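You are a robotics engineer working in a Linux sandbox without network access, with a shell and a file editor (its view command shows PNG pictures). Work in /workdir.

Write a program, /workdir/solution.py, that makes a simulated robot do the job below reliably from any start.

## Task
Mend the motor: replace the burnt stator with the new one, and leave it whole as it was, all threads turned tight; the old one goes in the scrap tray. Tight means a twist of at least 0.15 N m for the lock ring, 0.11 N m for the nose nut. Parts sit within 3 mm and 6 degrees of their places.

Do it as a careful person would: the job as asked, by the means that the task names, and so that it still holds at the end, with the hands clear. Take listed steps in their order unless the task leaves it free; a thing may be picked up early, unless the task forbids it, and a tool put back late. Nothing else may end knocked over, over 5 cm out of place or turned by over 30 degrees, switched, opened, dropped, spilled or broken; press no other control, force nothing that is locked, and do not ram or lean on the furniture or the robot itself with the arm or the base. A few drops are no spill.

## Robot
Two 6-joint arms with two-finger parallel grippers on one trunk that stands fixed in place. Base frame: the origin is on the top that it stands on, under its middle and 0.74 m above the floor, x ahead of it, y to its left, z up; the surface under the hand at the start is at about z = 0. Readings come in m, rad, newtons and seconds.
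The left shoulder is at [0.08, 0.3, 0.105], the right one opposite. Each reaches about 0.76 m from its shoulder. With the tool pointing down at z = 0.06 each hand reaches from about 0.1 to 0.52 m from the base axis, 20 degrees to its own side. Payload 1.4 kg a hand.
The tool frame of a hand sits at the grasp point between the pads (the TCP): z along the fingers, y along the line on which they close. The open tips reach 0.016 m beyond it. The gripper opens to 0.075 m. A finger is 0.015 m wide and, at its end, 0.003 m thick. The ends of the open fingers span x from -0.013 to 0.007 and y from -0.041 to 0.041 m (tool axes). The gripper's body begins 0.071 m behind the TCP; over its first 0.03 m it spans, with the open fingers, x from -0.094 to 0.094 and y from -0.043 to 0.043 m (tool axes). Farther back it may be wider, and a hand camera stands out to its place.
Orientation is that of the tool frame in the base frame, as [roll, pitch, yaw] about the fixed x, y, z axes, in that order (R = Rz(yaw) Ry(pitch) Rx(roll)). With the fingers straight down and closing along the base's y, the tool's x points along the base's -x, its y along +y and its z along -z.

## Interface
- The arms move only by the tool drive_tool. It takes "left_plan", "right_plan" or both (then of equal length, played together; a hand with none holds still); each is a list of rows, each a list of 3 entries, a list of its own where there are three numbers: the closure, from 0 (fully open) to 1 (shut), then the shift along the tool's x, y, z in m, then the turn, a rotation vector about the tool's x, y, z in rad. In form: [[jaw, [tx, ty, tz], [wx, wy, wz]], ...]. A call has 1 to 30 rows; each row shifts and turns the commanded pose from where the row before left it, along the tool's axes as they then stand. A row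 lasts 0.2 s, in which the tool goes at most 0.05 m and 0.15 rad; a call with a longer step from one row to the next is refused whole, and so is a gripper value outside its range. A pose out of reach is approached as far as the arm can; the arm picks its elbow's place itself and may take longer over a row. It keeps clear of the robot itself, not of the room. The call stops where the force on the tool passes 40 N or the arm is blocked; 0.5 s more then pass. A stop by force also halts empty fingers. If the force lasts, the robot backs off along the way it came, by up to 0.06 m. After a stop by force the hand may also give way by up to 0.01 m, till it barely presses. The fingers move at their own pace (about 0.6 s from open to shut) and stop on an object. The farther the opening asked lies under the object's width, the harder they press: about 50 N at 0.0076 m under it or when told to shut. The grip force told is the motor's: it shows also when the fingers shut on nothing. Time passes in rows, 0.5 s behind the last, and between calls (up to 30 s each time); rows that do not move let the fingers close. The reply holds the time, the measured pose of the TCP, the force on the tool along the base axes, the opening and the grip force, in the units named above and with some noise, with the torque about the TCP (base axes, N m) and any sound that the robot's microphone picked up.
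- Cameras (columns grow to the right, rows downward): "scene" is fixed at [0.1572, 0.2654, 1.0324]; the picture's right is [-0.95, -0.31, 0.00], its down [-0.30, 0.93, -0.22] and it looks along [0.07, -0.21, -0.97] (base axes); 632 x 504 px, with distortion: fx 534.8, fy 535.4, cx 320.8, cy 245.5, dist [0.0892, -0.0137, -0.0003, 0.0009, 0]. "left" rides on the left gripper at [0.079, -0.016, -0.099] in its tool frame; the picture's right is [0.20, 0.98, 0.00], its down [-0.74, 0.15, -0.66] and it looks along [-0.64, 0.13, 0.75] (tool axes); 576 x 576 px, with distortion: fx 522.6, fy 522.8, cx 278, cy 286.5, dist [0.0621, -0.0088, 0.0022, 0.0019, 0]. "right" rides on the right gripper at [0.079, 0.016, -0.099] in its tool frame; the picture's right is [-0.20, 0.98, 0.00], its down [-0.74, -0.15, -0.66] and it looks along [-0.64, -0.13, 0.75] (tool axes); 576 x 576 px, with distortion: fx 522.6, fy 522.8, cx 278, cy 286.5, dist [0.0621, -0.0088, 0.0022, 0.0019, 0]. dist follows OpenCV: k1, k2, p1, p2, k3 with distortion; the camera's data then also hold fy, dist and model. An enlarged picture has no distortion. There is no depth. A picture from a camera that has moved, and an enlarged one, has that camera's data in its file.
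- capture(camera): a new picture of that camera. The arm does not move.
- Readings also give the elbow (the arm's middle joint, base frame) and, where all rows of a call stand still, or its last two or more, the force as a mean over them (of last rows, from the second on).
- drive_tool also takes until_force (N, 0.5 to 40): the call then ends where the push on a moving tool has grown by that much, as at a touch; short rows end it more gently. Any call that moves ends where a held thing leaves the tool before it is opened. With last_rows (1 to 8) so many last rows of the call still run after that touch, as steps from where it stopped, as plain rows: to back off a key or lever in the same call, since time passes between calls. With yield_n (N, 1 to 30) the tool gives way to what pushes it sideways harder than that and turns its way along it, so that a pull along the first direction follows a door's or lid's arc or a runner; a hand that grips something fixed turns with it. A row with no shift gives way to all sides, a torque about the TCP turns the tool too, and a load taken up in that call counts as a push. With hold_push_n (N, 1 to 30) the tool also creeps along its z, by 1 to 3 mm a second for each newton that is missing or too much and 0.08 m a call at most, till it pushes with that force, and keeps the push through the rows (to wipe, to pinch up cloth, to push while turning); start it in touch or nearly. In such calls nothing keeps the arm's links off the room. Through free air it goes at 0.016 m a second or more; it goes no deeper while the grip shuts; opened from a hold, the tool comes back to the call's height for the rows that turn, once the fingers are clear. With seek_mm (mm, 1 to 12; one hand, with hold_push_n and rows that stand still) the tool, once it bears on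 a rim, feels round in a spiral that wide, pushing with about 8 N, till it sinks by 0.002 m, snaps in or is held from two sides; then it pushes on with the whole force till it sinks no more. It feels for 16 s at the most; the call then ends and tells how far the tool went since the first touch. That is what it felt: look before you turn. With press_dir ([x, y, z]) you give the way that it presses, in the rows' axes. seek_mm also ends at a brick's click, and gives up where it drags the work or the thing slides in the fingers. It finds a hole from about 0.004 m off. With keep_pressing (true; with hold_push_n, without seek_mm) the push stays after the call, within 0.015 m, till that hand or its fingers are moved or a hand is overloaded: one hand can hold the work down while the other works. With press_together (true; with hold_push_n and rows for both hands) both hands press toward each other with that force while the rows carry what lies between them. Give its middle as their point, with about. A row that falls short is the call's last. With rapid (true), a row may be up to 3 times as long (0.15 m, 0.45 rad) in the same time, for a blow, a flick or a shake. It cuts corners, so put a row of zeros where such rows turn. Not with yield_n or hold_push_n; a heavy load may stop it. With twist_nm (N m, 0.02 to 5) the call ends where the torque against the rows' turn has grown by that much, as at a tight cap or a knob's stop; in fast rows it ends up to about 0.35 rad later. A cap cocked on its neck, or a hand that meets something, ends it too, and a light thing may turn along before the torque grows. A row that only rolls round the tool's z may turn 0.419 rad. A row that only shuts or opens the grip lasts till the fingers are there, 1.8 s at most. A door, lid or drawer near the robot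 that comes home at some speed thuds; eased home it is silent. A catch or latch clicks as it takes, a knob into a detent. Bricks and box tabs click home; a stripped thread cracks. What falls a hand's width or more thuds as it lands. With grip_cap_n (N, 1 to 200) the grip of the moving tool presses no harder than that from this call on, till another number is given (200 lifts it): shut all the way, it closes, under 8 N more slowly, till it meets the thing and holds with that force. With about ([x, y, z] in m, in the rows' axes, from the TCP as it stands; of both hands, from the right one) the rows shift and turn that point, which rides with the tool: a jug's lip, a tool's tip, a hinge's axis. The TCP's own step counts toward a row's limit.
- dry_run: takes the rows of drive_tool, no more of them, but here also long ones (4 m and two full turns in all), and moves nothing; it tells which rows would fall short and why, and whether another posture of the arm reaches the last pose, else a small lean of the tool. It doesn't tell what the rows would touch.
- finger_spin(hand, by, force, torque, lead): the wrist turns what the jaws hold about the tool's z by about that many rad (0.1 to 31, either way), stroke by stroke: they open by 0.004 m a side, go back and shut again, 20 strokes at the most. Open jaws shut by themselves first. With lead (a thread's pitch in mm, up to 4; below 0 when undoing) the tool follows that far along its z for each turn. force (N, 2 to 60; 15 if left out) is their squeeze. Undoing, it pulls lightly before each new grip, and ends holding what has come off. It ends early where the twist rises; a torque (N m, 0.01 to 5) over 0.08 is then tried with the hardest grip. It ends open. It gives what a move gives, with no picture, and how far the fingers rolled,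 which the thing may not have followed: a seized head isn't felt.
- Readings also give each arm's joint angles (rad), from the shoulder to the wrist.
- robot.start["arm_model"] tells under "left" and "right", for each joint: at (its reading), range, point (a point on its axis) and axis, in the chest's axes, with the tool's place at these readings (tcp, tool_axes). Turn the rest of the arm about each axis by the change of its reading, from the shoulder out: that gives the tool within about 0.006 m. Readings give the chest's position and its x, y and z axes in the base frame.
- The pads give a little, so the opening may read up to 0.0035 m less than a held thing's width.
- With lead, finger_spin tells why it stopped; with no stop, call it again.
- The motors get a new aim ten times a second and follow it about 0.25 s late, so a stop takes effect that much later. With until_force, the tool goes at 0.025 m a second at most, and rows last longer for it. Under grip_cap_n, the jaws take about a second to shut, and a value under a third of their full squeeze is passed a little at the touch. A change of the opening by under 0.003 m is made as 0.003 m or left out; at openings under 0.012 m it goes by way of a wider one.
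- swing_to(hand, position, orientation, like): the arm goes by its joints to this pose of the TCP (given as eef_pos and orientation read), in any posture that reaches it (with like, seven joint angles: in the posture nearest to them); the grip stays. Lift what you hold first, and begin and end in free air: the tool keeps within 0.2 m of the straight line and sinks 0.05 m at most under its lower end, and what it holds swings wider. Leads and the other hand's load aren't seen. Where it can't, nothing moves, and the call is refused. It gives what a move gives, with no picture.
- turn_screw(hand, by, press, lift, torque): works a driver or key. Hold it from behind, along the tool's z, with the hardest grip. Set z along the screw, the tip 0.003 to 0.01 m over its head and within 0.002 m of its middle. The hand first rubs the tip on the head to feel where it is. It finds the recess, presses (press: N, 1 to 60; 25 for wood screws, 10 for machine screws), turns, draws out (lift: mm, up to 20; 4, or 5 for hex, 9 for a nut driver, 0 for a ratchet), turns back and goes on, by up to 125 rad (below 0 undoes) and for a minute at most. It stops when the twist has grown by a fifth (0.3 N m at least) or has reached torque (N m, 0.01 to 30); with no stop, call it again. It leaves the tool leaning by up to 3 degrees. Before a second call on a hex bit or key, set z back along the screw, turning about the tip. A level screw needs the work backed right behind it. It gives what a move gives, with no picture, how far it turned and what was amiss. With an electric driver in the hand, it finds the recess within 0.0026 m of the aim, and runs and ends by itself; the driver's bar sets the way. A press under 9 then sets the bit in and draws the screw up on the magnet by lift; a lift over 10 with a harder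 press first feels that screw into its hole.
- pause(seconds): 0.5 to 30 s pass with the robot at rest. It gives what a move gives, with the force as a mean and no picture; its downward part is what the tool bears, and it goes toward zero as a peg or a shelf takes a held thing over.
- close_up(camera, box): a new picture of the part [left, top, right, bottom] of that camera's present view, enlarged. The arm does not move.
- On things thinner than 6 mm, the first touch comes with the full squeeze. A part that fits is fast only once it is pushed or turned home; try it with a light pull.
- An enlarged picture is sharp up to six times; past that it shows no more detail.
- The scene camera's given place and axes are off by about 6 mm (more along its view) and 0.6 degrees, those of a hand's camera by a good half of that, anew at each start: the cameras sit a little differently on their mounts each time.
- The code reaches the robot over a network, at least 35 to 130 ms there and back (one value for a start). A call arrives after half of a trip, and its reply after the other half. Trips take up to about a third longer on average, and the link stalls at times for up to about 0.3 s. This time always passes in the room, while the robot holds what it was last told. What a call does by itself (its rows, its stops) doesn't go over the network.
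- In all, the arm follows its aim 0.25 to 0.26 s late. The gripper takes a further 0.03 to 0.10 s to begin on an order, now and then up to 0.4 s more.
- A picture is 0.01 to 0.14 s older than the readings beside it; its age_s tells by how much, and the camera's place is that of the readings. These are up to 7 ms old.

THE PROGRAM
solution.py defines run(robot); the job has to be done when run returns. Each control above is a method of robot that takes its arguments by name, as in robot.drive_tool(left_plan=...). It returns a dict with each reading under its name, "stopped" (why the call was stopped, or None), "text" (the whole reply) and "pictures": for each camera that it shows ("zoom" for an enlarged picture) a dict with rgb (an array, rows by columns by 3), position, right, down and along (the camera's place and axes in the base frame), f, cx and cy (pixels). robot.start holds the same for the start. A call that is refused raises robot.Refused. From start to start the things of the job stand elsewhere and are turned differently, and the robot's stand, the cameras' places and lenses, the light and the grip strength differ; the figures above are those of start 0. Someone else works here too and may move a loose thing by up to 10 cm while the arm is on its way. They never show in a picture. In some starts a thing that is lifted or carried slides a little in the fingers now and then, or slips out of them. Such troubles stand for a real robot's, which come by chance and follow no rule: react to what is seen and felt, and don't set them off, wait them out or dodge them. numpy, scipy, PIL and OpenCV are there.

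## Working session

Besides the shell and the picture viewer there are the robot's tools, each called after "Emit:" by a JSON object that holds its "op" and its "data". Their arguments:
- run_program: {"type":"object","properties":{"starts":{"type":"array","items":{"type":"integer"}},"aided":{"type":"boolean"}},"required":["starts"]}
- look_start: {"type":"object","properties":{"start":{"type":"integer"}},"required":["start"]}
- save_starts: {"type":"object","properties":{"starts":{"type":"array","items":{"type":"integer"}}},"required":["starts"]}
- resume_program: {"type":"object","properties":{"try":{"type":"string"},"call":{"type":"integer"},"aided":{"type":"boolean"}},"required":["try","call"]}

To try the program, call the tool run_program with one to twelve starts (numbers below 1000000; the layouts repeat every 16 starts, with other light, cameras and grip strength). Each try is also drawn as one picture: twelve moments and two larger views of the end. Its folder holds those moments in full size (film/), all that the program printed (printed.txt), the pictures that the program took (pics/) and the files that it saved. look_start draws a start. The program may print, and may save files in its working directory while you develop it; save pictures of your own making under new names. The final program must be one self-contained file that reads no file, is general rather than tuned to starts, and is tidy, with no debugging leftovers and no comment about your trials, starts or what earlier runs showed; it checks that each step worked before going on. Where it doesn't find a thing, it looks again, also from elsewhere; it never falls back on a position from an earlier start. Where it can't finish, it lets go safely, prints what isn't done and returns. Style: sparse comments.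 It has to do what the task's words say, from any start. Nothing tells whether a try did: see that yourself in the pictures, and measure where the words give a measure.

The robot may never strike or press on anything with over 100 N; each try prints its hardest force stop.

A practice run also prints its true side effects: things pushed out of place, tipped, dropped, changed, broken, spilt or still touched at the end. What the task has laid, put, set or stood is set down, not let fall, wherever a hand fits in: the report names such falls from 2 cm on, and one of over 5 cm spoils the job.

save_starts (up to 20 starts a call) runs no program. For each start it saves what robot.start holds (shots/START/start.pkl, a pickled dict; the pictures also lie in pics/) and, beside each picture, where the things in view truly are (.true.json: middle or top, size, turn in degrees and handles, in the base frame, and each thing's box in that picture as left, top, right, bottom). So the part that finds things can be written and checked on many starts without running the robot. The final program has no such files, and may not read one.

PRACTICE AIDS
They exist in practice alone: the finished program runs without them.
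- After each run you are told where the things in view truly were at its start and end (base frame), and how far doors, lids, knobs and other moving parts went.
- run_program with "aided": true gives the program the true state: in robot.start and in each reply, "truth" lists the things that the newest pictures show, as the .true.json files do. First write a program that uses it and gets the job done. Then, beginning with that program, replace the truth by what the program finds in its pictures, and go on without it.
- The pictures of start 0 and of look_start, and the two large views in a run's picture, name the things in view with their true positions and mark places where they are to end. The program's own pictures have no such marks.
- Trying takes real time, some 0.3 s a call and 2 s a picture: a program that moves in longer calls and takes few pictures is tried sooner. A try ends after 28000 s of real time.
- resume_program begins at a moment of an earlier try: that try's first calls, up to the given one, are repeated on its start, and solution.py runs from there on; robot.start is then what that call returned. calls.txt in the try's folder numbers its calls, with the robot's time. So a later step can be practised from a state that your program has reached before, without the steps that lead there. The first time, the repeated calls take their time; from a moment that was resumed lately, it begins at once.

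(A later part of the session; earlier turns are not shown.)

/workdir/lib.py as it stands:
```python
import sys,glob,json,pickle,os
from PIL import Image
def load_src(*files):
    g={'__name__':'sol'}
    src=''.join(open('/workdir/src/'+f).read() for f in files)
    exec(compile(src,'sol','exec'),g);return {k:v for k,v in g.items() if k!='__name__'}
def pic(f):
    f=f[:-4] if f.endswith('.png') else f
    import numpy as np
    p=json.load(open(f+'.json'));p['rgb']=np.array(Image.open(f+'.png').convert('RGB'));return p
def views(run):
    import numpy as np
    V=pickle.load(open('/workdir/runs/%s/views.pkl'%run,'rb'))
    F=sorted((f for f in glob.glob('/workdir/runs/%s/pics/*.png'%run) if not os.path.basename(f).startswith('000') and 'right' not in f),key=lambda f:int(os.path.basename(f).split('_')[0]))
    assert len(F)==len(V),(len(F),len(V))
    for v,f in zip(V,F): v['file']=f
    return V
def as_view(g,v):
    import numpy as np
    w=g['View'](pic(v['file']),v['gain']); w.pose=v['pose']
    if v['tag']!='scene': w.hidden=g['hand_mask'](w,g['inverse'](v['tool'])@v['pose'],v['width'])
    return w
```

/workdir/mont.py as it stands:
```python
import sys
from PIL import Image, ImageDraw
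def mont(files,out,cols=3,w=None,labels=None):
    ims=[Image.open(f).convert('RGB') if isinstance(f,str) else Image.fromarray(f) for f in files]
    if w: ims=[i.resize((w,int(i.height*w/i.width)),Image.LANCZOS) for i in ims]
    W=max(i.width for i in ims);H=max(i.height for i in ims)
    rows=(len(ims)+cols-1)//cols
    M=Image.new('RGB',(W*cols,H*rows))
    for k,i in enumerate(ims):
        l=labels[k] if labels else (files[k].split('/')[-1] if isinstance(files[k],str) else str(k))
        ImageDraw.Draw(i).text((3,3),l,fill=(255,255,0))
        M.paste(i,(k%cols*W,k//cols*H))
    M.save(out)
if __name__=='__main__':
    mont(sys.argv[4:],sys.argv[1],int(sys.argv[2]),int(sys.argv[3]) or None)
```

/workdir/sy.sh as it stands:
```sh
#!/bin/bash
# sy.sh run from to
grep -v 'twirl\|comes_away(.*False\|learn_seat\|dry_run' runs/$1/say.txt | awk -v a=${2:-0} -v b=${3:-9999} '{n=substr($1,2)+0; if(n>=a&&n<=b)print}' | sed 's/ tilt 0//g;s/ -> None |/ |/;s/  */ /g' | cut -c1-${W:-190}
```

```bash
cd /workdir; W=210 ./sy.sh 038_start119 590 800
```

```text
#594 t737 shut(propeller T[448.5 85.2 60. ] yaw 1 35) | tcp[-0.3 -0.3 81. ] r0.52 l0.16 w23.0 foot[ 0. -0.4 60. ] hold[ 3. 0. 20.8] 9.0 tw-0.05 
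#595 t738 park(propeller)
#598 t740 still_bare(. propeller T[380.4 186.6 0. ] yaw 3) -> True 
#605 t746 sight(propeller . [380.9 184.2] 0.02) -> T[379.4 184.3 -0.2] yaw 2 {[0.38, 0.188] z0.0 yaw -178.0 n605}
#605 t746 set_down(propeller T[380.2 186.6 21. ] tilt 171 yaw -177 0.0439) | tcp[-74.1 99.9 44.5] r0.41 l0.16 w44.0 tw-0.04 
#605 t746 take_off(nut)
#605 t746 take_off(washer)
#605 t746 pick(washer .)
#605 t746 put_on(propeller)
#605 t746 fetch(propeller)
#605 t746 pick(propeller .)
#608 t749 sight(propeller . [379.4 184.2] 0.02) -> T[379. 184.5 0.4] yaw 2 {[0.38, 0.188] z0.0 yaw -178.0 n608}
#610 t750 sight(propeller . [379. 184.5] 0.02) -> T[379.6 184.2 -0.8] yaw 2 {[0.38, 0.188] z0.0 yaw -178.0 n610}
#611 t750 sharpen(propeller T[379.6 184.2 -0.8] yaw 2 .) -> (0.8455 T[379.7 184.3 -0.7] yaw 2) 
#616 t756 shut(propeller T[379.7 184.3 -0.7] yaw 2 35) | tcp[-69.3 98.8 17.2] r0.39 l0.15 w23.0 foot[-68.8 98.9 -0.7] hold[ 2.2 0. 17.9] 8.4 tw0.01 
#617 t757 offer(propeller)
#620 t759 sharpen(propeller T[449.2 85.4 101.6] yaw 1 . . 4 .) -> (0.7678 T[449.5 85.6 101.3] tilt 1 yaw 1) 
#620 t759 measure() | tcp[ 0.3 0.7 119.3] r0.51 l0.15 w23.0 foot[ 1. 0.4 101.3] hold[ 2. -0.2 17.9] 8.3 tw-0.07 
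#625 t765 press(0.06) | tcp[-1.2 0. 78.6] r0.52 l0.14 w23.0 foot[-0.7 -0.2 60.6] hold[ 2. -0.2 17.9] 8.3 tw0.02 
#629 t768 level_on_shaft(propeller .) -> 0.05878 {[0.449, 0.09] z0.06 yaw -179.0 n629}
#629 t768 ** Mishap in fetch(washer): the propeller washer lies out of reach | tcp[-0.4 -0.8 96.3] r0.52 l0.15 w44.0 tw-0.08
#629 t768 recover(washer)
#632 t771 level_on_shaft(washer .) -> None {[0.448, 0.13] z0.008 yaw -59.0 tilt 180 n632}
#634 t772 level_on_shaft(washer .) -> None {[0.448, 0.13] z0.008 yaw -59.0 tilt 180 n634}
#634 t772 search(washer [453.3 126.7])
#637 t774 sight(washer . [453.3 126.7] 0.12) -> T[447.8 126.1 5.7] yaw -0 {[0.448, 0.13] z0.008 yaw -59.0 tilt 180 n637}
#638 t774 sharpen(washer T[447.8 126.1 5.7] yaw -0 .) -> (0.8718 T[447.1 126.7 7.8] yaw 0) 
#638 t774 put_on(washer)
#638 t774 fetch(washer)
#638 t774 pick(washer .)
#641 t778 sight(washer . [447.8 126.1] 0.02) -> T[446.8 130.4 2.8] yaw -0 {[0.448, 0.13] z0.008 yaw -59.0 tilt 180 n641}
#643 t781 sight(washer . [446.8 130.4] 0.02) -> T[449.1 155.7 15.1] tilt 35 yaw -133 {[0.448, 0.13] z0.008 yaw -59.0 tilt 180 n643}
#644 t781 sharpen(washer T[446.8 130.4 2.8] yaw -0 .) -> (0.3875 T[447.6 124.8 -0.9] yaw -0) 
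#649 t788 shut(washer T[447.6 124.8 -0.9] yaw -0 35) | tcp[-1.1 47.5 24. ] r-1.17 l0.59 w22.3 foot[-1.3 39.9 -0.9] hold[ 7.7 0. 25. ] 34.0 tw-0.03 
#650 t789 offer(washer)
#653 t792 sharpen(washer T[452.1 84.7 105.7] yaw 62 . . 4 .) -> (0.8845 T[451.2 85. 106.1] tilt 1 yaw 62) 
#653 t792 measure() | tcp[ -6.5 5.4 123.6] r-0.00 l0.59 w22.3 foot[ 3. 0.2 106.1] hold[ 0.9 -0. 20.6] 34.4 tw-0.03 
#659 t800 feel_round(0.0025) | tcp[ -9.4 5.3 101.1] r0.00 l0.62 w22.3 foot[ 0.5 -0.2 83.9] hold[ 0.9 -0. 20.6] 34.4 tw0.04 
#661 t805 feel_round(0.004) | tcp[-10.1 5.3 86.6] r0.00 l0.60 w22.3 foot[-0.6 0. 69.1] hold[ 0.9 -0. 20.6] 34.4 tw-0.01 
#661 t805 press(0.07) | tcp[-10.1 5.3 86.6] r0.00 l0.60 w22.3 foot[-0.6 0. 69.1] hold[ 0.9 -0. 20.6] 34.4 tw-0.01 
#665 t807 level_on_shaft(washer .) -> None {[0.45, 0.09] z0.055 yaw -8.0 tilt 180 n665}
#667 t808 level_on_shaft(washer .) -> None {[0.45, 0.09] z0.055 yaw -8.0 tilt 180 n667}
#667 t808 ** Mishap in put_on(washer): the propeller washer is not home | tcp[ -5. 2.8 111.3] r0.00 l0.60 w45.2 tw-0.07
#667 t808 recover(washer)
#670 t811 level_on_shaft(washer .) -> 0.07277 {[0.45, 0.09] z0.055 yaw -8.0 tilt 180 n670}
#670 t811 put_on(washer)
#675 t818 ** Mishap in shut(washer T[448.1 84.7 72.8] yaw -29 35): the fingers missed the propeller washer | tcp[-1. 1.6 93.3] r0.00 l0.15 w7.4 tw0.00
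#675 t818 recover(washer)
#678 t820 level_on_shaft(washer .) -> 0.07302 {[0.45, 0.09] z0.055 yaw -8.0 tilt 180 n678}
#678 t820 put_on(washer)
#683 t826 ** Mishap in shut(washer T[448.4 85. 73. ] yaw -29 35): the fingers missed the propeller washer | tcp[-0.8 0.5 95.5] r0.00 l0.15 w7.4 tw0.01
#683 t826 recover(washer)
#686 t828 level_on_shaft(washer .) -> 0.07407 {[0.45, 0.09] z0.055 yaw -8.0 tilt 180 n686}
#686 t828 put_on(washer)
#691 t835 ** Mishap in shut(washer T[448.5 85.1 74.1] yaw -29 35): the fingers missed the propeller washer | tcp[-1.4 0.8 97.2] r0.01 l0.15 w7.4 tw-0.04
#691 t835 recover(washer)
#694 t837 level_on_shaft(washer .) -> None {[0.45, 0.09] z0.055 yaw -8.0 tilt 180 n694}
#696 t838 plate True [ 0.3 1.8 -1.1 0.1 0.1 0.4] [449.5 86.3 0.1]
#696 t838 level_on_shaft(washer .) -> 0.0737 {[0.45, 0.09] z0.055 yaw -8.0 tilt 180 n696}
#696 t838 put_on(washer)
#701 t844 ** Mishap in shut(washer T[449.5 86.3 73.7] yaw -28 35): the fingers missed the propeller washer | tcp[-0.7 0.3 90.9] r0.01 l0.14 w7.4 tw0.02
#701 t844 recover(washer)
#704 t846 level_on_shaft(washer .) -> 0.07445 {[0.45, 0.09] z0.055 yaw -8.0 tilt 180 n704}
#704 t846 put_on(washer)
#709 t853 ** Mishap in shut(washer T[449.4 86.1 74.4] yaw -28 35): the fingers missed the propeller washer | tcp[ 0.4 -0.4 95.1] r0.01 l0.15 w7.4 tw-0.02
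#709 t853 recover(washer)
#712 t855 level_on_shaft(washer .) -> 0.07319 {[0.45, 0.09] z0.055 yaw -8.0 tilt 180 n712}
#712 t855 put_on(washer)
#717 t861 ** Mishap in shut(washer T[449.4 86.1 73.2] yaw -28 35): the fingers missed the propeller washer | tcp[-1.4 0.4 96.5] r0.01 l0.15 w7.4 tw0.02
#717 t861 recover(washer)
#720 t863 level_on_shaft(washer .) -> None {[0.45, 0.09] z0.055 yaw -8.0 tilt 180 n720}
#722 t864 level_on_shaft(washer .) -> None {[0.45, 0.09] z0.055 yaw -8.0 tilt 180 n722}
#722 t864 search(washer [448. 86.5])
#725 t866 sight(washer . [448. 86.5] 0.12) -> T[451.2 85.8 51.7] yaw 0 {[0.45, 0.09] z0.055 yaw -8.0 tilt 180 n725}
#726 t866 sharpen(washer T[451.2 85.8 51.7] yaw 0 .) -> (0.7016 T[449.6 86.7 53.9] yaw 0) 
#776 t906 put_on(washer)
#776 t906 fetch(washer)
#776 t906 make_room(washer)
#776 t906 take_off(propeller)
#779 t915 level_on_shaft(propeller .) -> None {[0.459, -0.006] z0.0 yaw 177.0 tilt 180 n779}
#781 t916 level_on_shaft(propeller .) -> None {[0.459, -0.006] z0.0 yaw 177.0 tilt 180 n781}
#781 t916 ** Mishap in take_off(propeller): the propeller is not on the shaft | tcp[ -1. -1.9 109.2] r0.51 l0.16 w45.4 tw0.01
#781 t916 recover(propeller)
#784 t917 level_on_shaft(propeller .) -> None {[0.459, -0.006] z0.0 yaw 177.0 tilt 180 n784}
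#786 t918 level_on_shaft(propeller .) -> None {[0.459, -0.006] z0.0 yaw 177.0 tilt 180 n786}
#786 t918 search(propeller [448.5 84.4])
#789 t920 sight(propeller . [448.5 84.4] 0.12) -> T[457.4 -7.8 1.4] yaw 175 {[0.459, -0.006] z0.0 yaw 177.0 tilt 180 n789}
#790 t920 sharpen(propeller T[457.4 -7.8 1.4] yaw 175 .) -> (0.7909 T[457.9 -7.8 1.2] yaw 175) 
#790 t920 take_off(propeller)
#790 t920 take_off(nut)
#790 t920 take_off(washer)
#790 t920 search(washer)
```

```bash
cd /workdir; cat vm.py | head -40; ls runs/038_start119/pics | awk -F_ '{n=$1+0; if(n>=630&&n<=670)print}' | tr '\n' ' '; sed -n '636,666p' runs/038_start119/calls.txt | cut -c1-220
```

```text
import sys
from lib import *
from mont import mont
import numpy as np
ims=[];lab=[]
for a in sys.argv[2:]:
    run,ns=a.split(':');N={v['n']:v for v in views(run)}
    for n in ns.split(','):
        ims.append(np.array(Image.open(N[int(n)]['file']).convert('RGB')));lab.append(run[4:]+':'+n)
mont(ims,'tmp/m.png',int(sys.argv[1]),1600//int(sys.argv[1]),lab)
637_left.json 637_left.png 640_left.json 640_left.png 649_left.json 649_left.png 656_left.json 656_left.png 659_left.json 659_left.png 661_left.json 661_left.png 662_zoom.json 662_zoom.png 670_left.json 670_left.png 636 774.5 s drive_tool
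637 774.5 s capture
638 774.8 s close_up
639 775.8 s dry_run
640 778.8 s drive_tool
641 778.8 s capture
642 781.0 s drive_tool
643 781.1 s capture
644 782.2 s close_up
645 783.7 s drive_tool
646 784.5 s drive_tool
647 785.4 s drive_tool
648 786.2 s drive_tool
649 788.1 s drive_tool
650 789.1 s drive_tool
651 792.5 s drive_tool
652 792.5 s capture
653 792.8 s close_up
654 794.4 s drive_tool
655 795.2 s drive_tool
656 796.0 s drive_tool
657 797.1 s drive_tool
658 797.9 s drive_tool
659 800.8 s drive_tool
660 801.6 s drive_tool
661 805.0 s drive_tool
662 805.7 s drive_tool
663 806.7 s drive_tool
664 807.5 s drive_tool
665 807.5 s capture
666 808.7 s drive_tool
```

```bash
cd /workdir; cat src/30_hand.py
```

```text
# ---------------------------------------------------------------- the left hand

OPEN = 75 * MM
TIP = 16 * MM
CRUISE = 0.135
CREEP = 1.1 * MM


def tool_pose(reply):
    return frame(reply['left_eef_pos'], Rotation.from_euler('xyz', reply['left_orientation']).as_matrix())


def grip_pose(xy, z, yaw, lean):
    """Tool pose with the fingertips' lowest corner at height z and the upright through xy between the pads."""
    x = MM + 7 * MM * np.clip(lean, -0.45, 0.45)
    corner = 6 * MM if lean > 0 else -4 * MM
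    T = hand_down((0, 0), 0, yaw, lean)
    return shifted(T, np.r_[xy, z + (corner - x) * np.sin(lean)] - apply(T, [x, 0, TIP]))


def backed(T, rise):
    """T drawn back along the fingers until it is higher by rise."""
    return shifted(T, T[:3, 2] * rise / T[2, 2])


def by_the_ends(hold):
    return abs(hold[1, 2]) > 0.7


class Hand:
    """Drives the left hand in true coordinates.

    A Kalman filter learns from the pictures how the true pose differs from the readings: joint offsets, sag,
    the camera's seat, and a local rest that fades as the hand travels. It holds the motor's place too.
    """
    OFFSET, SAG, SEAT, MOTOR = slice(0, 6), slice(6, 9), slice(9, 15), slice(15, 18)
    LOCAL, SHIFT = slice(18, 24), slice(24, 27)
    SPREAD = np.r_[[0.035] * 5, 0.05, [0.03] * 3, [3 * MM] * 3, [0.006] * 3, 0.03, 0.03, 0.1,
                   [0.8 * MM] * 3, [0.002] * 3, [6 * MM] * 3]
    PLAY = 0.002
    LAG = np.array([2 * MM] * 3 + [0.012] * 3)

    def __init__(self, robot):
        self.robot = robot
        self.chain = Chain(robot.start)
        self.state = np.zeros(len(self.SPREAD))
        # Joint offsets mostly turn the tool: in the middle of the workspace their shift is trimmed away.
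        middle, points, axes = self.chain.forward(self.chain.solve(hand_down((0.3, 0.2), 0.08, -0.4)))
        mix = np.eye(len(self.SPREAD))
        mix[self.SHIFT, self.OFFSET] = -np.cross(axes, middle[:3, 3] - points).T
        self.cov = mix @ np.diag(self.SPREAD ** 2) @ mix.T
        self.gain = None
        self.read = self.aim = tool_pose(robot.start)
        self.swivel = robot.start['left_joint angles'][0]
        self.mount = inverse(self.read) @ View(robot.start['pictures']['left']).given
        self.jaw = 0.0
        self.held = self.hold = self.span = None
        self.dropped = False
        self.take(robot.start)

    def take(self, reply):
        before, self.read = self.read, tool_pose(reply)
        self.q = np.array(reply['left_joint angles'])[Chain.JOINTS]
        self.swivel = np.clip(self.swivel, self.q[0] - self.PLAY, self.q[0] + self.PLAY)
        self.width, self.twist = reply['left_grip_width'], reply['left_torque'][2]
        moved = gap(self.read, before)
        keep = np.ones(len(self.state))
        keep[self.LOCAL] = np.exp(-(norm(moved[:3]) + 0.1 * norm(moved[3:])) / 0.15)
        self.state *= keep
        self.cov = self.cov * np.outer(keep, keep) + np.diag((1 - keep ** 2) * self.SPREAD ** 2)
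        return reply

    def corrected(self, read, q, state, play=0.0):
        ideal, points, _ = self.chain.forward(q)
        dq = state[self.OFFSET].copy()
        dq[0] += play
        dq[1:4] += state[self.SAG] * (norm(points[4, :2] - points[1:4, :2], 1) - [0.3, 0.25, 0.04])
        bent = self.chain.forward(q + dq)[0] @ inverse(ideal) @ read
        return nudged(shifted(bent, state[self.SHIFT]), state[self.LOCAL])

    @property
    def pose(self):
        return self.corrected(self.read, self.q, self.state, self.swivel - self.q[0])

    @property
    def motor(self):
        x, y, yaw = self.state[self.MOTOR]
        return flat((x, y), yaw)

    def seat(self, state):
        """The camera's pose in the tool frame."""
        return nudged(self.mount, state[self.SEAT])

    def as_read(self, T):
        """The reading at which the tool truly stands at T."""
        read = T
        for _ in range(2):
            q = self.chain.solve(read)
            if q is None:
                break
            read = read @ inverse(self.corrected(read, q, self.state)) @ T
        return read

    def margin(self, T):
        return self.chain.margin(self.as_read(T))

    def azimuth(self, xy):
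        return bearing(xy[:2] - self.chain.base)

    # -- seeing

    def camera(self, view, state):
        return self.corrected(view.given @ inverse(self.mount), view.q, state, view.play) @ self.seat(state)

    def look(self, box=None):
        reply = self.robot.close_up(camera='left', box=box) if box else self.robot.capture(camera='left')
        view = View(reply['pictures']['zoom' if box else 'left'], self.gain)
        self.gain = view.gain
        view.q, view.play = self.q, self.swivel - self.q[0]
        view.pose = self.camera(view, self.state)
        view.hidden = hand_mask(view, self.seat(self.state), self.width)
        return view

    def zoom(self, view, kind, pose):
        """An enlarged picture of a part that shows in this view."""
        centre = middle(kind, pose)
        size = np.hypot(kind.radius, kind.height / 2) + 3 * MM
        half = np.clip(size * view.f[0] / norm(centre - view.pose[:3, 3]), 60, 250)
        at = np.clip(view.project(centre), half, view.size - half)
        return self.look(np.r_[at - half, at + half].astype(int).tolist())

    def learn_seat(self, views):
        """Update the filter from where the open fingertips show."""
        marks, view = tip_marks(self.width), views[0]
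        tips = [agreed(find_tip(view, at) for view in views) for at in view.project(marks, self.mount)]
        if any(tip is None for tip in tips):
            return False

        def misses(state):
            return (view.project(marks, self.seat(state)) - tips).ravel()

        state = self.state
        for _ in range(3):
            H = jacobian(misses, state)
            gain = self.cov @ H.T @ np.linalg.inv(H @ self.cov @ H.T + 0.4 ** 2 * np.eye(4))
            state = self.state - gain @ (misses(state) + H @ (self.state - state))
        if abs(misses(state)).max() > 1.5 or norm(state[self.SEAT][:3]) > 14 * MM:
            return False
        self.state, self.cov = state, self.cov - gain @ H @ self.cov
        return True

    def learn_plate(self, view, rough=False):
        """Update the filter from the motor's plate in this picture."""
        def over_plate(state):
            x, y, yaw = state[self.MOTOR]
            return inverse(flat((x, y), yaw)) @ self.camera(view, state)

        camera = over_plate(self.state)
        H = jacobian(lambda state: gap(over_plate(state), camera), self.state)
        prior = H @ self.cov @ H.T + np.diag([0.15 * MM] * 3 + [0.0005] * 3) ** 2
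        fit = None if rough else fit_plate(view, camera, prior, np.zeros(6), (12, 6, 4))
        if not fit:
            start = gap(inverse(plate_near(view, self.motor)) @ self.camera(view, self.state), camera)
            fit = fit_plate(view, camera, prior, start, (24, 12, 6, 4))
        if not fit or fit[0] @ np.linalg.solve(prior, fit[0]) > 80:
            return False
        gain = self.cov @ H.T @ np.linalg.inv(prior)
        seen, state = nudged(camera, fit[0]), self.state + gain @ fit[0]
        self.state = state + gain @ (gap(seen, over_plate(state)) - (fit[0] - H @ gain @ fit[0]))
        self.cov = self.cov - gain @ (prior - fit[1]) @ gain.T
        view.pose = self.camera(view, self.state)
        return True

    # -- moving

    def rows(self, poses):
        steps = (inverse(a) @ b for a, b in pairs(poses))
        return [[self.jaw, step[:3, 3].round(7).tolist(), rotvec(step[:3, :3]).round(7).tolist()] for step in steps]

    def drive(self, aims, step=0.035, swing=0.148, rest=0, **options):
        """Take the commanded pose through the aims, given as readings. True if the twist asked for ended it."""
        poses = [self.aim]
        for aim in aims:
            start, d = poses[-1], gap(aim, poses[-1])
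            count = int(np.ceil(max(norm(d[:3]) / step, norm(d[3:]) / swing, 1e-3)))
            poses += [nudged(start, d * (i + 1) / count) for i in range(count)]
        poses += poses[-1:] * rest
        for index in range(0, len(poses) - 1, 30):
            part = poses[index:index + 31]
            reply = self.take(self.robot.drive_tool(left_plan=self.rows(part), **options))
            stop, short = reply['stopped'], any('out of reach' in key for key in reply)
            self.aim = self.read if stop or short else part[-1]
            if self.held and not self.grips():
                self.held, self.dropped = None, True
                raise Mishap('the part slipped out of the fingers')
            if stop and 'twist_nm' in options and 'torque' in stop:
                return True
            if stop:
                raise Mishap(stop)
            if norm(gap(self.aim, part[-1])[:3]) > 8 * MM:
                raise Short('out of reach')
        return False

    def eased(self, T):
        """The reading for T, tipped outward if the wrist cannot bend that far."""
        read = self.as_read(T)
        across = np.cross(np.r_[heading(self.azimuth(T[:3, 3])), 0], UP)
        tipped = (nudged(read, np.r_[0, 0, 0, across * angle]) for angle in np.arange(0, 0.7, 0.04))
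        return next((pose for pose in tipped if self.chain.margin(pose) > 0.04), read)

    def move(self, *targets, **options):
        """Go through free air along true poses; a few on the way that the arm cannot reach are left out."""
        aims = [self.eased(T) for T in targets]
        for left in range(8, -1, -1):
            try:
                self.drive(aims, **options)
                break
            except Short:
                aims = aims[np.argmin([norm(gap(aim, self.read) * [1, 1, 1, 0.1, 0.1, 0.1]) for aim in aims]) + 1:]
                if not aims or not left:
                    raise
        self.aim = nudged(self.read, np.clip(gap(self.aim, self.read), -self.LAG, self.LAG))

    def shift(self, d, **options):
        """Shift the commanded pose, and tell how far the tool has risen."""
        before = self.pose[2, 3]
        self.drive([shifted(self.aim, d)], **options)
        return self.pose[2, 3] - before

    def bear_down(self, depth):
        """Command the tool this far below where it is; the soft arm makes a light push of that."""
        self.shift(UP * ((self.read - self.aim)[2, 3] - depth), step=0.006)

    def feel_round(self, *radii):
        rounds = [shifted(self.aim, d * radius) for radius in radii for d in circle(10)[np.r_[:10, 0]]]
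        self.drive(rounds + [self.aim], step=0.003)

    def come_down(self, target, heights):
        """Descend on a true pose in stages; each takes out the error that the joints' friction has left."""
        for height in heights:
            error = gap(shifted(target, UP * height), self.pose)
            self.drive([nudged(self.aim, error * [1, 1, 1, 0.7, 0.7, 0.7])], step=0.008)

    def stance(self, T):
        """Position, roll against the arm's bearing, and the two tilts of a pose."""
        tilt = np.cross(-UP, T[:3, 2])
        tilt *= np.arcsin(norm(tilt)) / max(norm(tilt), 1e-9)
        yaw = hand_yaw(turn(-tilt) @ T[:3, :3])
        return np.r_[T[:3, 3], wrap(yaw - self.azimuth(T[:3, 3])), (turn(UP * -yaw) @ tilt)[:2]]

    def route(self, goal):
        """Poses that lead up, across and down to goal. The hand turns only well away from the robot's own posts."""
        base = self.chain.base

        def outward(s, az, most=1.0):
            return np.r_[base + np.clip(norm(s[:2] - base), 0.19, most) * heading(az), s[2:]]

        def cleared(s):
            az = self.azimuth(s)
            if az < -1.5:
                return outward(s, -1.1, 0.2)
            return outward(s, max(az, -1.1) if norm(s[:2] - base) < 0.34 else az)

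        ends = [self.stance(T) for T in (self.pose, goal)]
        high = [np.r_[s[:2], max(s[2], CRUISE), s[3:]] for s in ends]
        free = [cleared(s) for s in high]
        close = norm((ends[1] - ends[0])[:2]) < 0.025 and norm((ends[1] - ends[0])[3:]) < 0.1
        keys = ends if close else [ends[0], high[0], free[0], free[1], high[1], ends[1]]
        poses = []
        for a, b in pairs(keys):
            count = int(np.ceil(max(norm((b - a)[:3]) / 0.033, norm((b - a)[3:]) / 0.135) - 0.03))
            for s in np.linspace(a, b, count + 1)[1:]:
                s = outward(s, self.azimuth(s)) if a is free[0] else s
                poses.append(frame(s[:3], turn(UP * (s[3] + self.azimuth(s))) @ turn([s[4], s[5], 0]) @ DOWN))
        return poses[:-1] + [goal]

    def travel(self, goal):
        self.move(*self.route(goal))

    def can_reach(self, goal, rise):
        """Whether the arm can come down on goal from this height, with some room to correct it there."""
        route = self.route(backed(goal, rise))
        route = route[::-(len(route) // 24 + 1)][::-1] + [shifted(goal, d * 4 * MM) for d in (X, Y, -X, -Y)]
        reply = self.robot.dry_run(left_plan=self.rows([self.aim] + [self.eased(T) for T in route]))
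        short = ' '.join(reply[key].split('(')[0] for key in reply if 'fall short' in key)
        # The first rows only lead away from where the hand is now.
        return all(int(row) <= min(6, len(route) - 8) for row in re.findall(r'\d+', short))

    # -- gripping

    def grips(self):
        return -3.5 * MM < self.width - self.span < 1.5 * MM

    def open(self, width):
        self.held, self.jaw = None, float(np.clip(1 - width / OPEN, 0, 1))
        self.drive([self.aim])

    def shut(self, kind, pose, force):
        """Close on a part that stands at pose."""
        self.shift(UP * CREEP)
        self.jaw = 1.0
        self.drive([self.aim], grip_cap_n=force)
        hold = inverse(self.pose) @ pose
        self.span = kind.height if by_the_ends(hold) else 2 * kind.radius
        if not self.grips():
            raise Mishap('the fingers missed the ' + kind.name)
        if not by_the_ends(hold):
            hold = nudged(hold, np.r_[0, -hold[1, 3], 0, np.cross(hold[:3, 2], hold[:3, 2] * [1, 0, 1])])
        self.held, self.hold, self.dropped = kind, hold, False

    @property
    def lean(self):
        """The lean at which the held part stands upright; held by its ends, it can only lie on its side."""
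        return np.pi / 2 if by_the_ends(self.hold) else np.arctan2(-self.hold[0, 2], -self.hold[2, 2])

    @property
    def foot(self):
        return (self.pose @ self.hold)[2, 3]

    def carry_pose(self, xy, z, yaw):
        """Tool pose at which the held part stands upright with its foot at xy and z."""
        T = hand_down((0, 0), 0, yaw, self.lean)
        return shifted(T, np.r_[xy, z] - apply(T, self.hold[:3, 3]))
```

```bash
cd /workdir; python3 vm.py 3 038_start119:637,641,643,652,665 2>&1 | tail -3; ls runs/038_start119/film
```

```text
00_0s.png
01_44s.png
02_83s.png
03_137s.png
04_219s.png
05_345s.png
06_482s.png
07_659s.png
08_813s.png
09_922s.png
10_1009s.png
11_1059s.png
```

View /workdir/tmp/m.png

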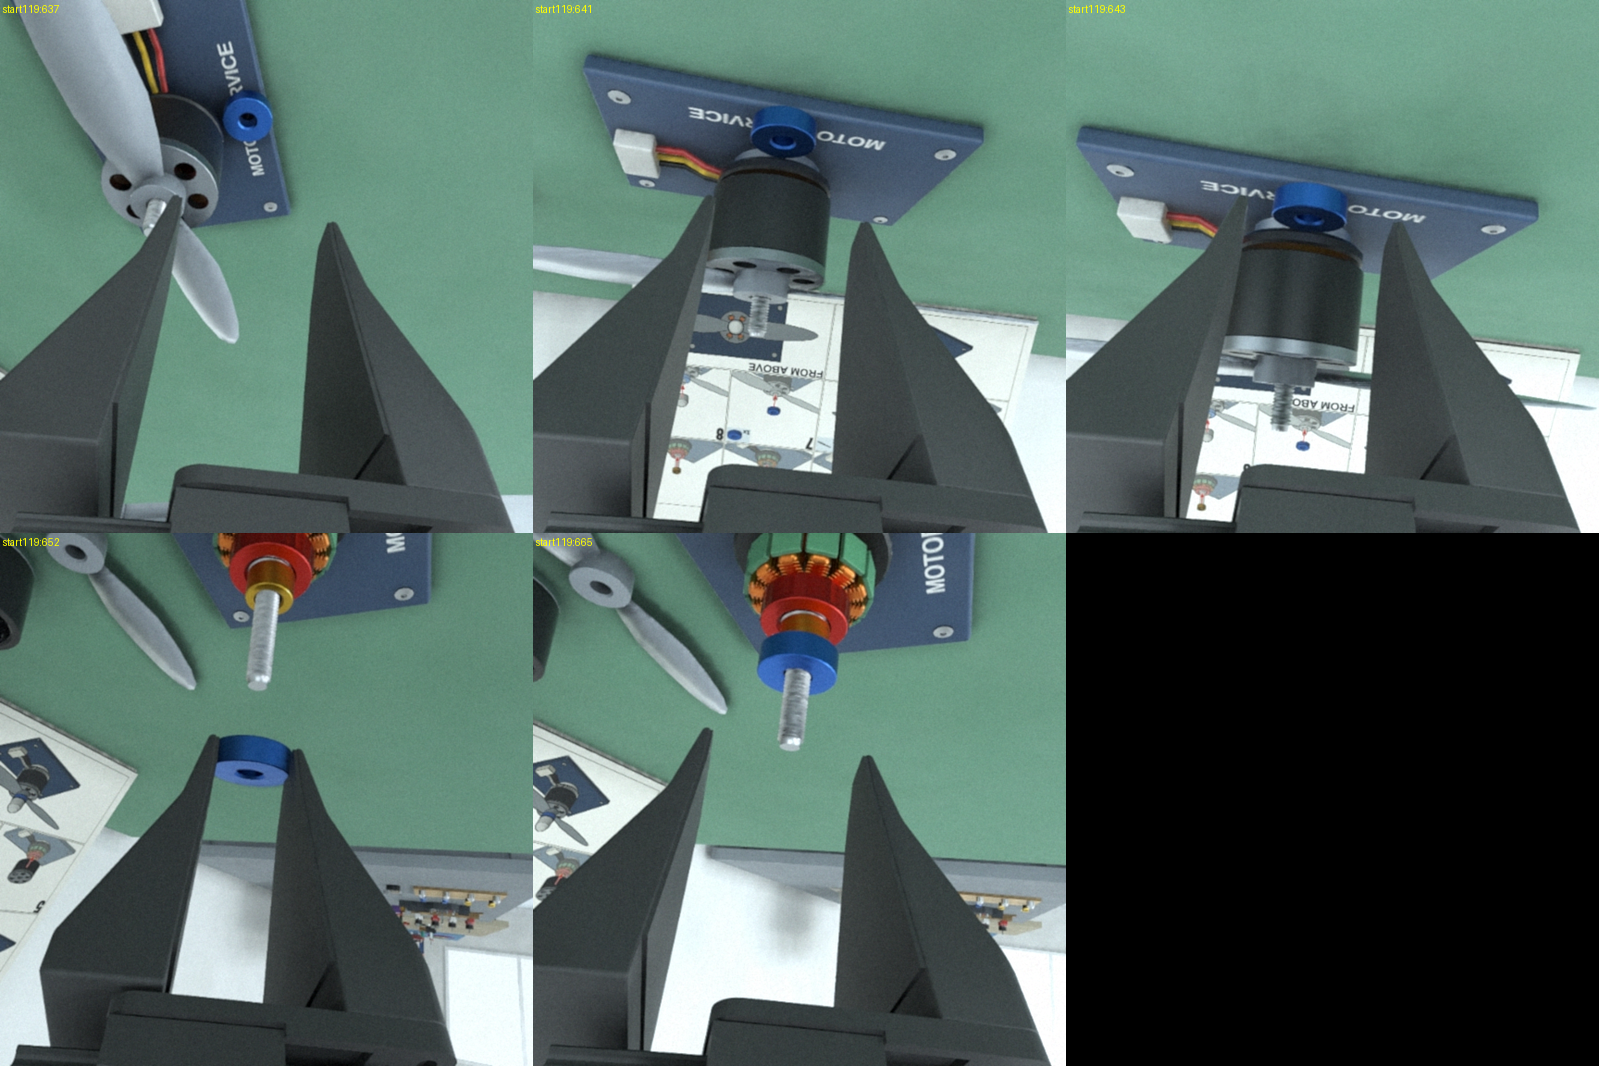

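```bash
cd /workdir; W=200 ./sy.sh 038_start119 216 592 | grep -i 'washer' | head -30; cat src/25_parts.py | sed -n 1,120p
```

```text
#216 t292 @@ DROP propeller washer lean 0.91 | tcp[-69.9 99.2 74.7] r-0.99 l0.90 w23.4 foot[-66.5 84.9 59.8] hold[ 2.5 0. 20.8] 8.6 tw0.06
#217 t293 ** Mishap in park(washer): the part slipped out of the fingers | tcp[-70.7 98.3 73.3] r-1.00 l0.91 w75.0 tw0.01
#217 t293 recover(washer)
#218 t295 search(washer [379.3 184.1])
#221 t298 sight(washer . [379.3 184.1] 0.12) -> T[453.3 126.7 0.3] yaw -0 {[0.448, 0.13] z0.008 yaw -59.0 tilt 180 n221}
#222 t298 sharpen(washer T[453.3 126.7 0.3] yaw -0 .) -> (0.804 T[448.6 128.5 6.6] yaw 0) 
#222 t298 take_off(washer)
#222 t298 pick(washer .)
#374 t486 take_off(washer)
#374 t486 pick(washer .)
#587 t728 put_on(washer)
#587 t728 fetch(washer)
#587 t728 pick(washer .)
#587 t728 pick(washer .)
#587 t728 make_room(washer)


# ---------------------------------------------------------------- the loose parts

def circle(count):
    return np.c_[heading(np.linspace(0, 2 * np.pi, count, endpoint=False)).T, np.zeros(count)]


def lathe(section):
    return np.vstack([circle(20) * r + UP * z for r, z in section])


class Kind:
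    """A part that is round about its z axis. Its section is given in mm, from the foot of the bore outward."""
    turns = ragged = 0
    two_way, fill = False, 0.28

    def __init__(self, name, colour, section, corners, seat, mouth=88, tips=2.5):
        self.name, self.colour, self.section = name, colour, np.array(section, float) * MM
        self.radius, self.height = self.section.max(0)
        self.core = min(self.radius, self.height / 2)
        self.vivid = colour in (is_red, is_blue, is_brass, is_copper)
        # Heights of its foot at home and where its bore meets the shaft, and of the fingertips over its foot.
        self.seat, self.mouth, self.tips = seat * MM, mouth * MM, tips * MM
        self.patch = Patch(colour, 0.6 * self.height, (0, 0), self.radius, 0.4 * self.height, 0.15)
        self.hull, self.bulk = lathe(self.section), lathe(self.section * [1.15, 1.1])
        self.rims = np.vstack([(circle(int(np.clip(4 * r, 24, 60))) * r + UP * z) * MM for r, z in corners])
        rising = [(a, b - a, np.ceil(norm(b - a) / (1.5 * MM))) for a, b in pairs(self.section) if b[1] > a[1]]
        self.walls = np.array([np.r_[a + d * i / count, d] for a, d, count in rising for i in np.arange(0.5, count)])
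        self.solid = np.zeros((400, 400), np.uint8)
        cv2.fillPoly(self.solid, [np.round(self.section * 1e4).astype(np.int32) + 1], 1)
        self.solid = cv2.erode(self.solid, np.ones((3, 3), np.uint8))

    def contour(self, eye):
        """Points and tangents of the edges that show from eye, all in the part's frame."""
        r, z, dr, dz = self.walls.T
        cosine = (dz * r + dr * (eye[2] - z)) / (dz * norm(eye[:2]) + 1e-12)
        r, z, dr, dz, cosine = np.c_[self.walls, cosine][abs(cosine) < 1].T[:, :, None]
        points, tangents = [self.rims], [np.cross(UP, self.rims)]
        for side in (-1, 1):
            angle = bearing(eye) + side * np.arccos(cosine)
            out = X * np.cos(angle) + Y * np.sin(angle)
            points.append(out * r + UP * z)
            tangents.append(np.cross(out * dz - UP * dr, eye - points[-1]))
        points, tangents = np.vstack(points), np.vstack(tangents)
        sight = (eye - points) / norm(eye - points, 1)[:, None]
        way = points + sight * np.geomspace(0.5 * MM, 0.06, 40)[:, None, None]
        r, z = (np.clip(v * 1e4 + 1.5, 0, 399).astype(int) for v in (norm(way[..., :2], 2), way[..., 2]))
        shows = ~self.solid[z, r].any(0)
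        return points[shows], tangents[shows] / norm(tangents[shows], 1)[:, None]


def middle(kind, pose):
    return apply(pose, UP * kind.height / 2)


def spine(kind, pose):
    """The middle of a part; for the propeller, points all along its blades."""
    along = np.linspace(-0.115, 0.115, 17) if kind is PROPELLER else np.zeros(1)
    return apply(pose, UP * kind.height / 2 + X * along[:, None])


def upside_down(kind, pose):
    return pose @ frame(UP * kind.height, DOWN)


def lowest(kind, pose):
    rise = min(abs(pose[2, 2]), 1.0)
    return pose[2, 3] + (kind.section @ [-np.sqrt(1 - rise ** 2), pose[2, 2]]).min()


def covered(view, hull, pose):
    """The pixels that a convex thing takes up."""
    points = apply(pose, hull)
    local = apply(inverse(view.pose), points)
    corners = view.project(points[norm(local[:, :2], 1) < 1.4 * local[:, 2]]).astype(np.int32)
    mask = np.zeros(view.hidden.shape, np.uint8)
    return (cv2.fillConvexPoly(mask, cv2.convexHull(corners), 1) if len(corners) else mask) > 0


def colour_shares(view, kind, pose):
    """How much of the part's colour shows inside its outline, and how much just round it."""
    outside = ~covered(view, kind.hull, pose)
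    away = ndimage.distance_transform_edt(outside) * norm(pose[:3, 3] - view.pose[:3, 3]) / view.f[0]
    inside, around = (view.rgb[zone & ~view.hidden] for zone in (~outside, (away > 1.5 * MM) & (away < 4.5 * MM)))
    return [hits.sum() / (len(hits) + 1) for hits in (kind.colour(inside), kind.colour(around) & ~is_mat(around))]


def merit(view, kind, match, pose):
    """A match of edges, weighed with the colours."""
    inside, around = colour_shares(view, kind, pose)
    return match + kind.ragged - around * (kind is not PROPELLER) - 3 * max(kind.fill - inside, 0)


def collar(name, colour, bore, radius, height, chamfer=0.8, **fit):
    half = np.array([(bore, chamfer), (bore + chamfer, 0), (radius - 0.33, 0), (radius, 0.33)])
    section = np.vstack([half, half[::-1] * [1, -1] + [0, height]])
    kind = Kind(name, colour, section, section, **fit)
    kind.two_way = True
    return kind


def stator(name, colour):
    half = np.array([(7.75, 1), (8.75, 0), (11.75, 0), (11.75, 2.2), (20.6, 2.2)])
    section = np.vstack([half, half[::-1] * [1, -1] + [0, 14]])
    kind = Kind(name, colour, section, np.delete(section, [3, 6], 0), seat=22, mouth=46)
    kind.two_way, kind.ragged = True, 0.17
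    return kind


DOME = [(11.57 * r, 24.8 - 10.75 * r ** 2.8) for r in np.linspace(1, 0, 24)]
CAN = [(4.25, 32.5), (5.25, 31.5), (22.85, 31.5), (22.85, 1), (23.85, 0), (27, 0), (27, 31.3), (27, 35.7),
       (26.65, 36), (5.25, 36), (4.25, 35)]
BORE = [(0, 12), (4.25, 12), (4.25, 0.9), (5.15, 0), (11.8, 0)]
NUT = Kind('nose nut', is_grey, BORE + [(11.8, 14)] + DOME, BORE[2:] + DOME[:1], seat=78, tips=4)
WASHER = collar('propeller washer', is_blue, 4.25, 12.45, 8, seat=70, tips=3)
PROPELLER = collar('propeller', is_grey, 4.25, 11.95, 10, seat=60)
BELL = Kind('rotor bell', is_steel, CAN, CAN, seat=23, mouth=56.5, tips=10)
SPACER = collar('brass spacer', is_brass, 4.25, 8, 8.9, seat=46, tips=1.5)
RING = collar('lock ring', is_red, 7.8, 13.97, 9, chamfer=1, seat=36, mouth=46)
```

```bash
cd /workdir; grep -n "def hand_points" -A14 src/*.py | cut -d- -f3- | head -40; grep -n "def finger_points" -B8 -A8 src/10_base.py src/20_plate.py src/25_parts.py| cut -c1-170 | head -60; cat src/dev_tail.py | sed -n 120,218p
```

```text
src/25_parts.py:155:def hand_points(width):
    """Points on the outside of the gripper, in the tool frame."""
    heel = np.mgrid[-97:-61:4j, 0:30:3j, -54:-53].reshape(3, -1).T * MM + Y * width / 2
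    body = np.mgrid[-94:72:12j, -45:45:7j, -71:-70].reshape(3, -1).T * MM
    rail = np.mgrid[-94:98:13j, -80:80:11j, -101:-162:-60].reshape(3, -1).T * MM
    return np.vstack([finger_points(width), heel, heel * [1, -1, 1], body, rail])


def lattice(u, v, reach, step=MM):
    """Shifts in the plane of u and v."""
    grid = np.mgrid[-reach:reach + step / 2:step, -reach:reach + step / 2:step].reshape(2, -1).T
    return grid[norm(grid, 1) <= reach * 1.1] @ np.array([u, v])


def spread(shift, tilt):
src/25_parts.py-142-    for corners in (FINGER[:, :2].reshape(-1, 3), FINGER[:, 1:].reshape(-1, 3)):
src/25_parts.py-143-        piece = np.vstack([corners, corners * [1, 0, 1] - Y * 0.3 * MM]) + Y * width / 2
src/25_parts.py-144-        pieces += [piece, piece * [1, -1, 1]]
src/25_parts.py-145-    for piece in pieces:
src/25_parts.py-146-        cv2.fillConvexPoly(mask, cv2.convexHull(view.project(piece, seat).astype(np.int32)), 1)
src/25_parts.py-147-    return mask > 0
src/25_parts.py-148-
src/25_parts.py-149-
src/25_parts.py:150:def finger_points(width):
src/25_parts.py-151-    finger = np.vstack([np.linspace(a, b, 8) for edge in FINGER for a, b in pairs(edge)]) + Y * width / 2
src/25_parts.py-152-    return np.vstack([finger, finger * [1, -1, 1]])
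src/25_parts.py-153-
src/25_parts.py-154-
src/25_parts.py-155-def hand_points(width):
src/25_parts.py-156-    """Points on the outside of the gripper, in the tool frame."""
src/25_parts.py-157-    heel = np.mgrid[-97:-61:4j, 0:30:3j, -54:-53].reshape(3, -1).T * MM + Y * width / 2
src/25_parts.py-158-    body = np.mgrid[-94:72:12j, -45:45:7j, -71:-70].reshape(3, -1).T * MM
    if not ok or kw or norm(d[:3]) > 1.2 * MM: say('plate', ok, d * ([1e3] * 3 + [57.3] * 3), h.state[h.MOTOR] * [1e3, 1e3, 57.3])
    return ok


def _persist2(job, step, kind):
    checkpoint(job.todo[0][0].split()[1] + '_' + kind.name.split()[-1], job)
    return _persist(job, step, kind)


Hand.look = lambda h, box=None: _keepview(h, _look(h, box), _sys._getframe(1).f_code.co_name if not box else 'zoom_' + _sys._getframe(2).f_code.co_name)
_zoom = Hand.zoom


def _zoom2(h, view, kind, pose):
    v = _zoom(h, view, kind, pose); v.rec['part'] = pose; return v


Hand.zoom = _zoom2
Job.scene = lambda job: _keepview(job.hand, _scene(job), 'scene')
Hand.learn_plate, Job.persist = _learn2, _persist2
_init = Job.__init__
Job.__init__ = lambda job, robot: (_J.append(job), _init(job, robot))[1]
_run = run


def run(robot):
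    p = _Proxy(robot); _P.append(p); t = _tm.time(); c = _tm.process_time()
    try:
        if _RESUME:
            p.n, p.truth, job = _Unpick(_io.BytesIO(_zl.decompress(_b64.b64decode(_RESUME)))).load()
            _J.append(job)
            if 'resume' in globals(): resume(p, job)
            else: job.mend(); job.retire()
        else:
            _run(p)
    except Exception:
        import traceback; say(traceback.format_exc()); print(traceback.format_exc()[-600:])
    finally:
        say('real', round(_tm.time() - t), 'cpu', round(_tm.process_time() - c), 'calls', p.n)
        if _J: checkpoint('end', _J[0])
        _pk.dump(_LOG, open('log.pkl', 'wb')); _pk.dump(_CK, open('ck.pkl', 'wb')); open('say.txt', 'w').write('\n'.join(_TXT) + '\n')
        _pk.dump(_VIEWS, open('views.pkl', 'wb'))


_DROP = 0.0
_travel = Hand.travel
_dropped = set()


def _travel2(h, goal):
    job = _J[0]
    if not hasattr(h, 'rng'): h.rng = np.random.default_rng(int(abs(h.mount[0, 3] * 1e7 + _P[0].start['pictures']['left']['rgb'].sum() // 1000)) + 2)
    route = h.route(goal)
    if h.held and job.todo and len(route) > 5 and (job.todo[0][0], h.held.name) not in _dropped:
        _dropped.add((job.todo[0][0], h.held.name))
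        if h.rng.random() < _DROP:
            h.move(*route[:h.rng.integers(1, len(route) + 1)])
            tilt = h.rng.choice([0, 0, 0, 0, 0, 0, 0.25, -0.25]) if h.pose[2, 3] > 0.125 and h.held is not PROPELLER else 0
            if tilt: h.move(h.pose @ frame(R=turn(Y * tilt)))
            say('@@ DROP', h.held.name, 'tilt', tilt, _state())
            h.jaw = 0.0
            h.drive([h.aim])
    return _travel(h, goal)


Hand.travel = _travel2


_TUMBLE = 0.0
_set_down, _put_on = Job.set_down, Job.put_on
_tumbled = set()


def _set_down2(job, kind, tool, width):
    h = job.hand
    if kind not in _tumbled and kind not in (PROPELLER, OLD):
        _tumbled.add(kind)
        if h.rng.random() < _TUMBLE:
            lean = h.rng.uniform(0.9, 1.15)
            poses = [hand_down(tool[:2, 3], 0.075, h.azimuth(tool[:2, 3]) + r, s * lean) for r in h.rng.permutation([1.5, -1.5, 1, -1]) for s in h.rng.permutation([1, -1])]
            pose = job.choose(poses, OPEN, rise=0)
            if pose is not None:
                _travel(h, pose)
                say('@@ DROP', kind.name, 'lean', lean, _state())
                h.jaw = 0.0
                h.drive([h.aim])
    return _set_down(job, kind, tool, width)


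def _put_on2(job, kind):
    if _TUMBLE and kind is RING and 'flip' not in _tumbled:
        _tumbled.add('flip')
        if job.hand.rng.random() < 0.4:
            say('@@ FLIP')
            job.bench.either_way.discard(RING); job.bench.places[RING] = upside_down(RING, job.bench.places[RING])
    return _put_on(job, kind)


Job.set_down, Job.put_on = _set_down2, _put_on2
```

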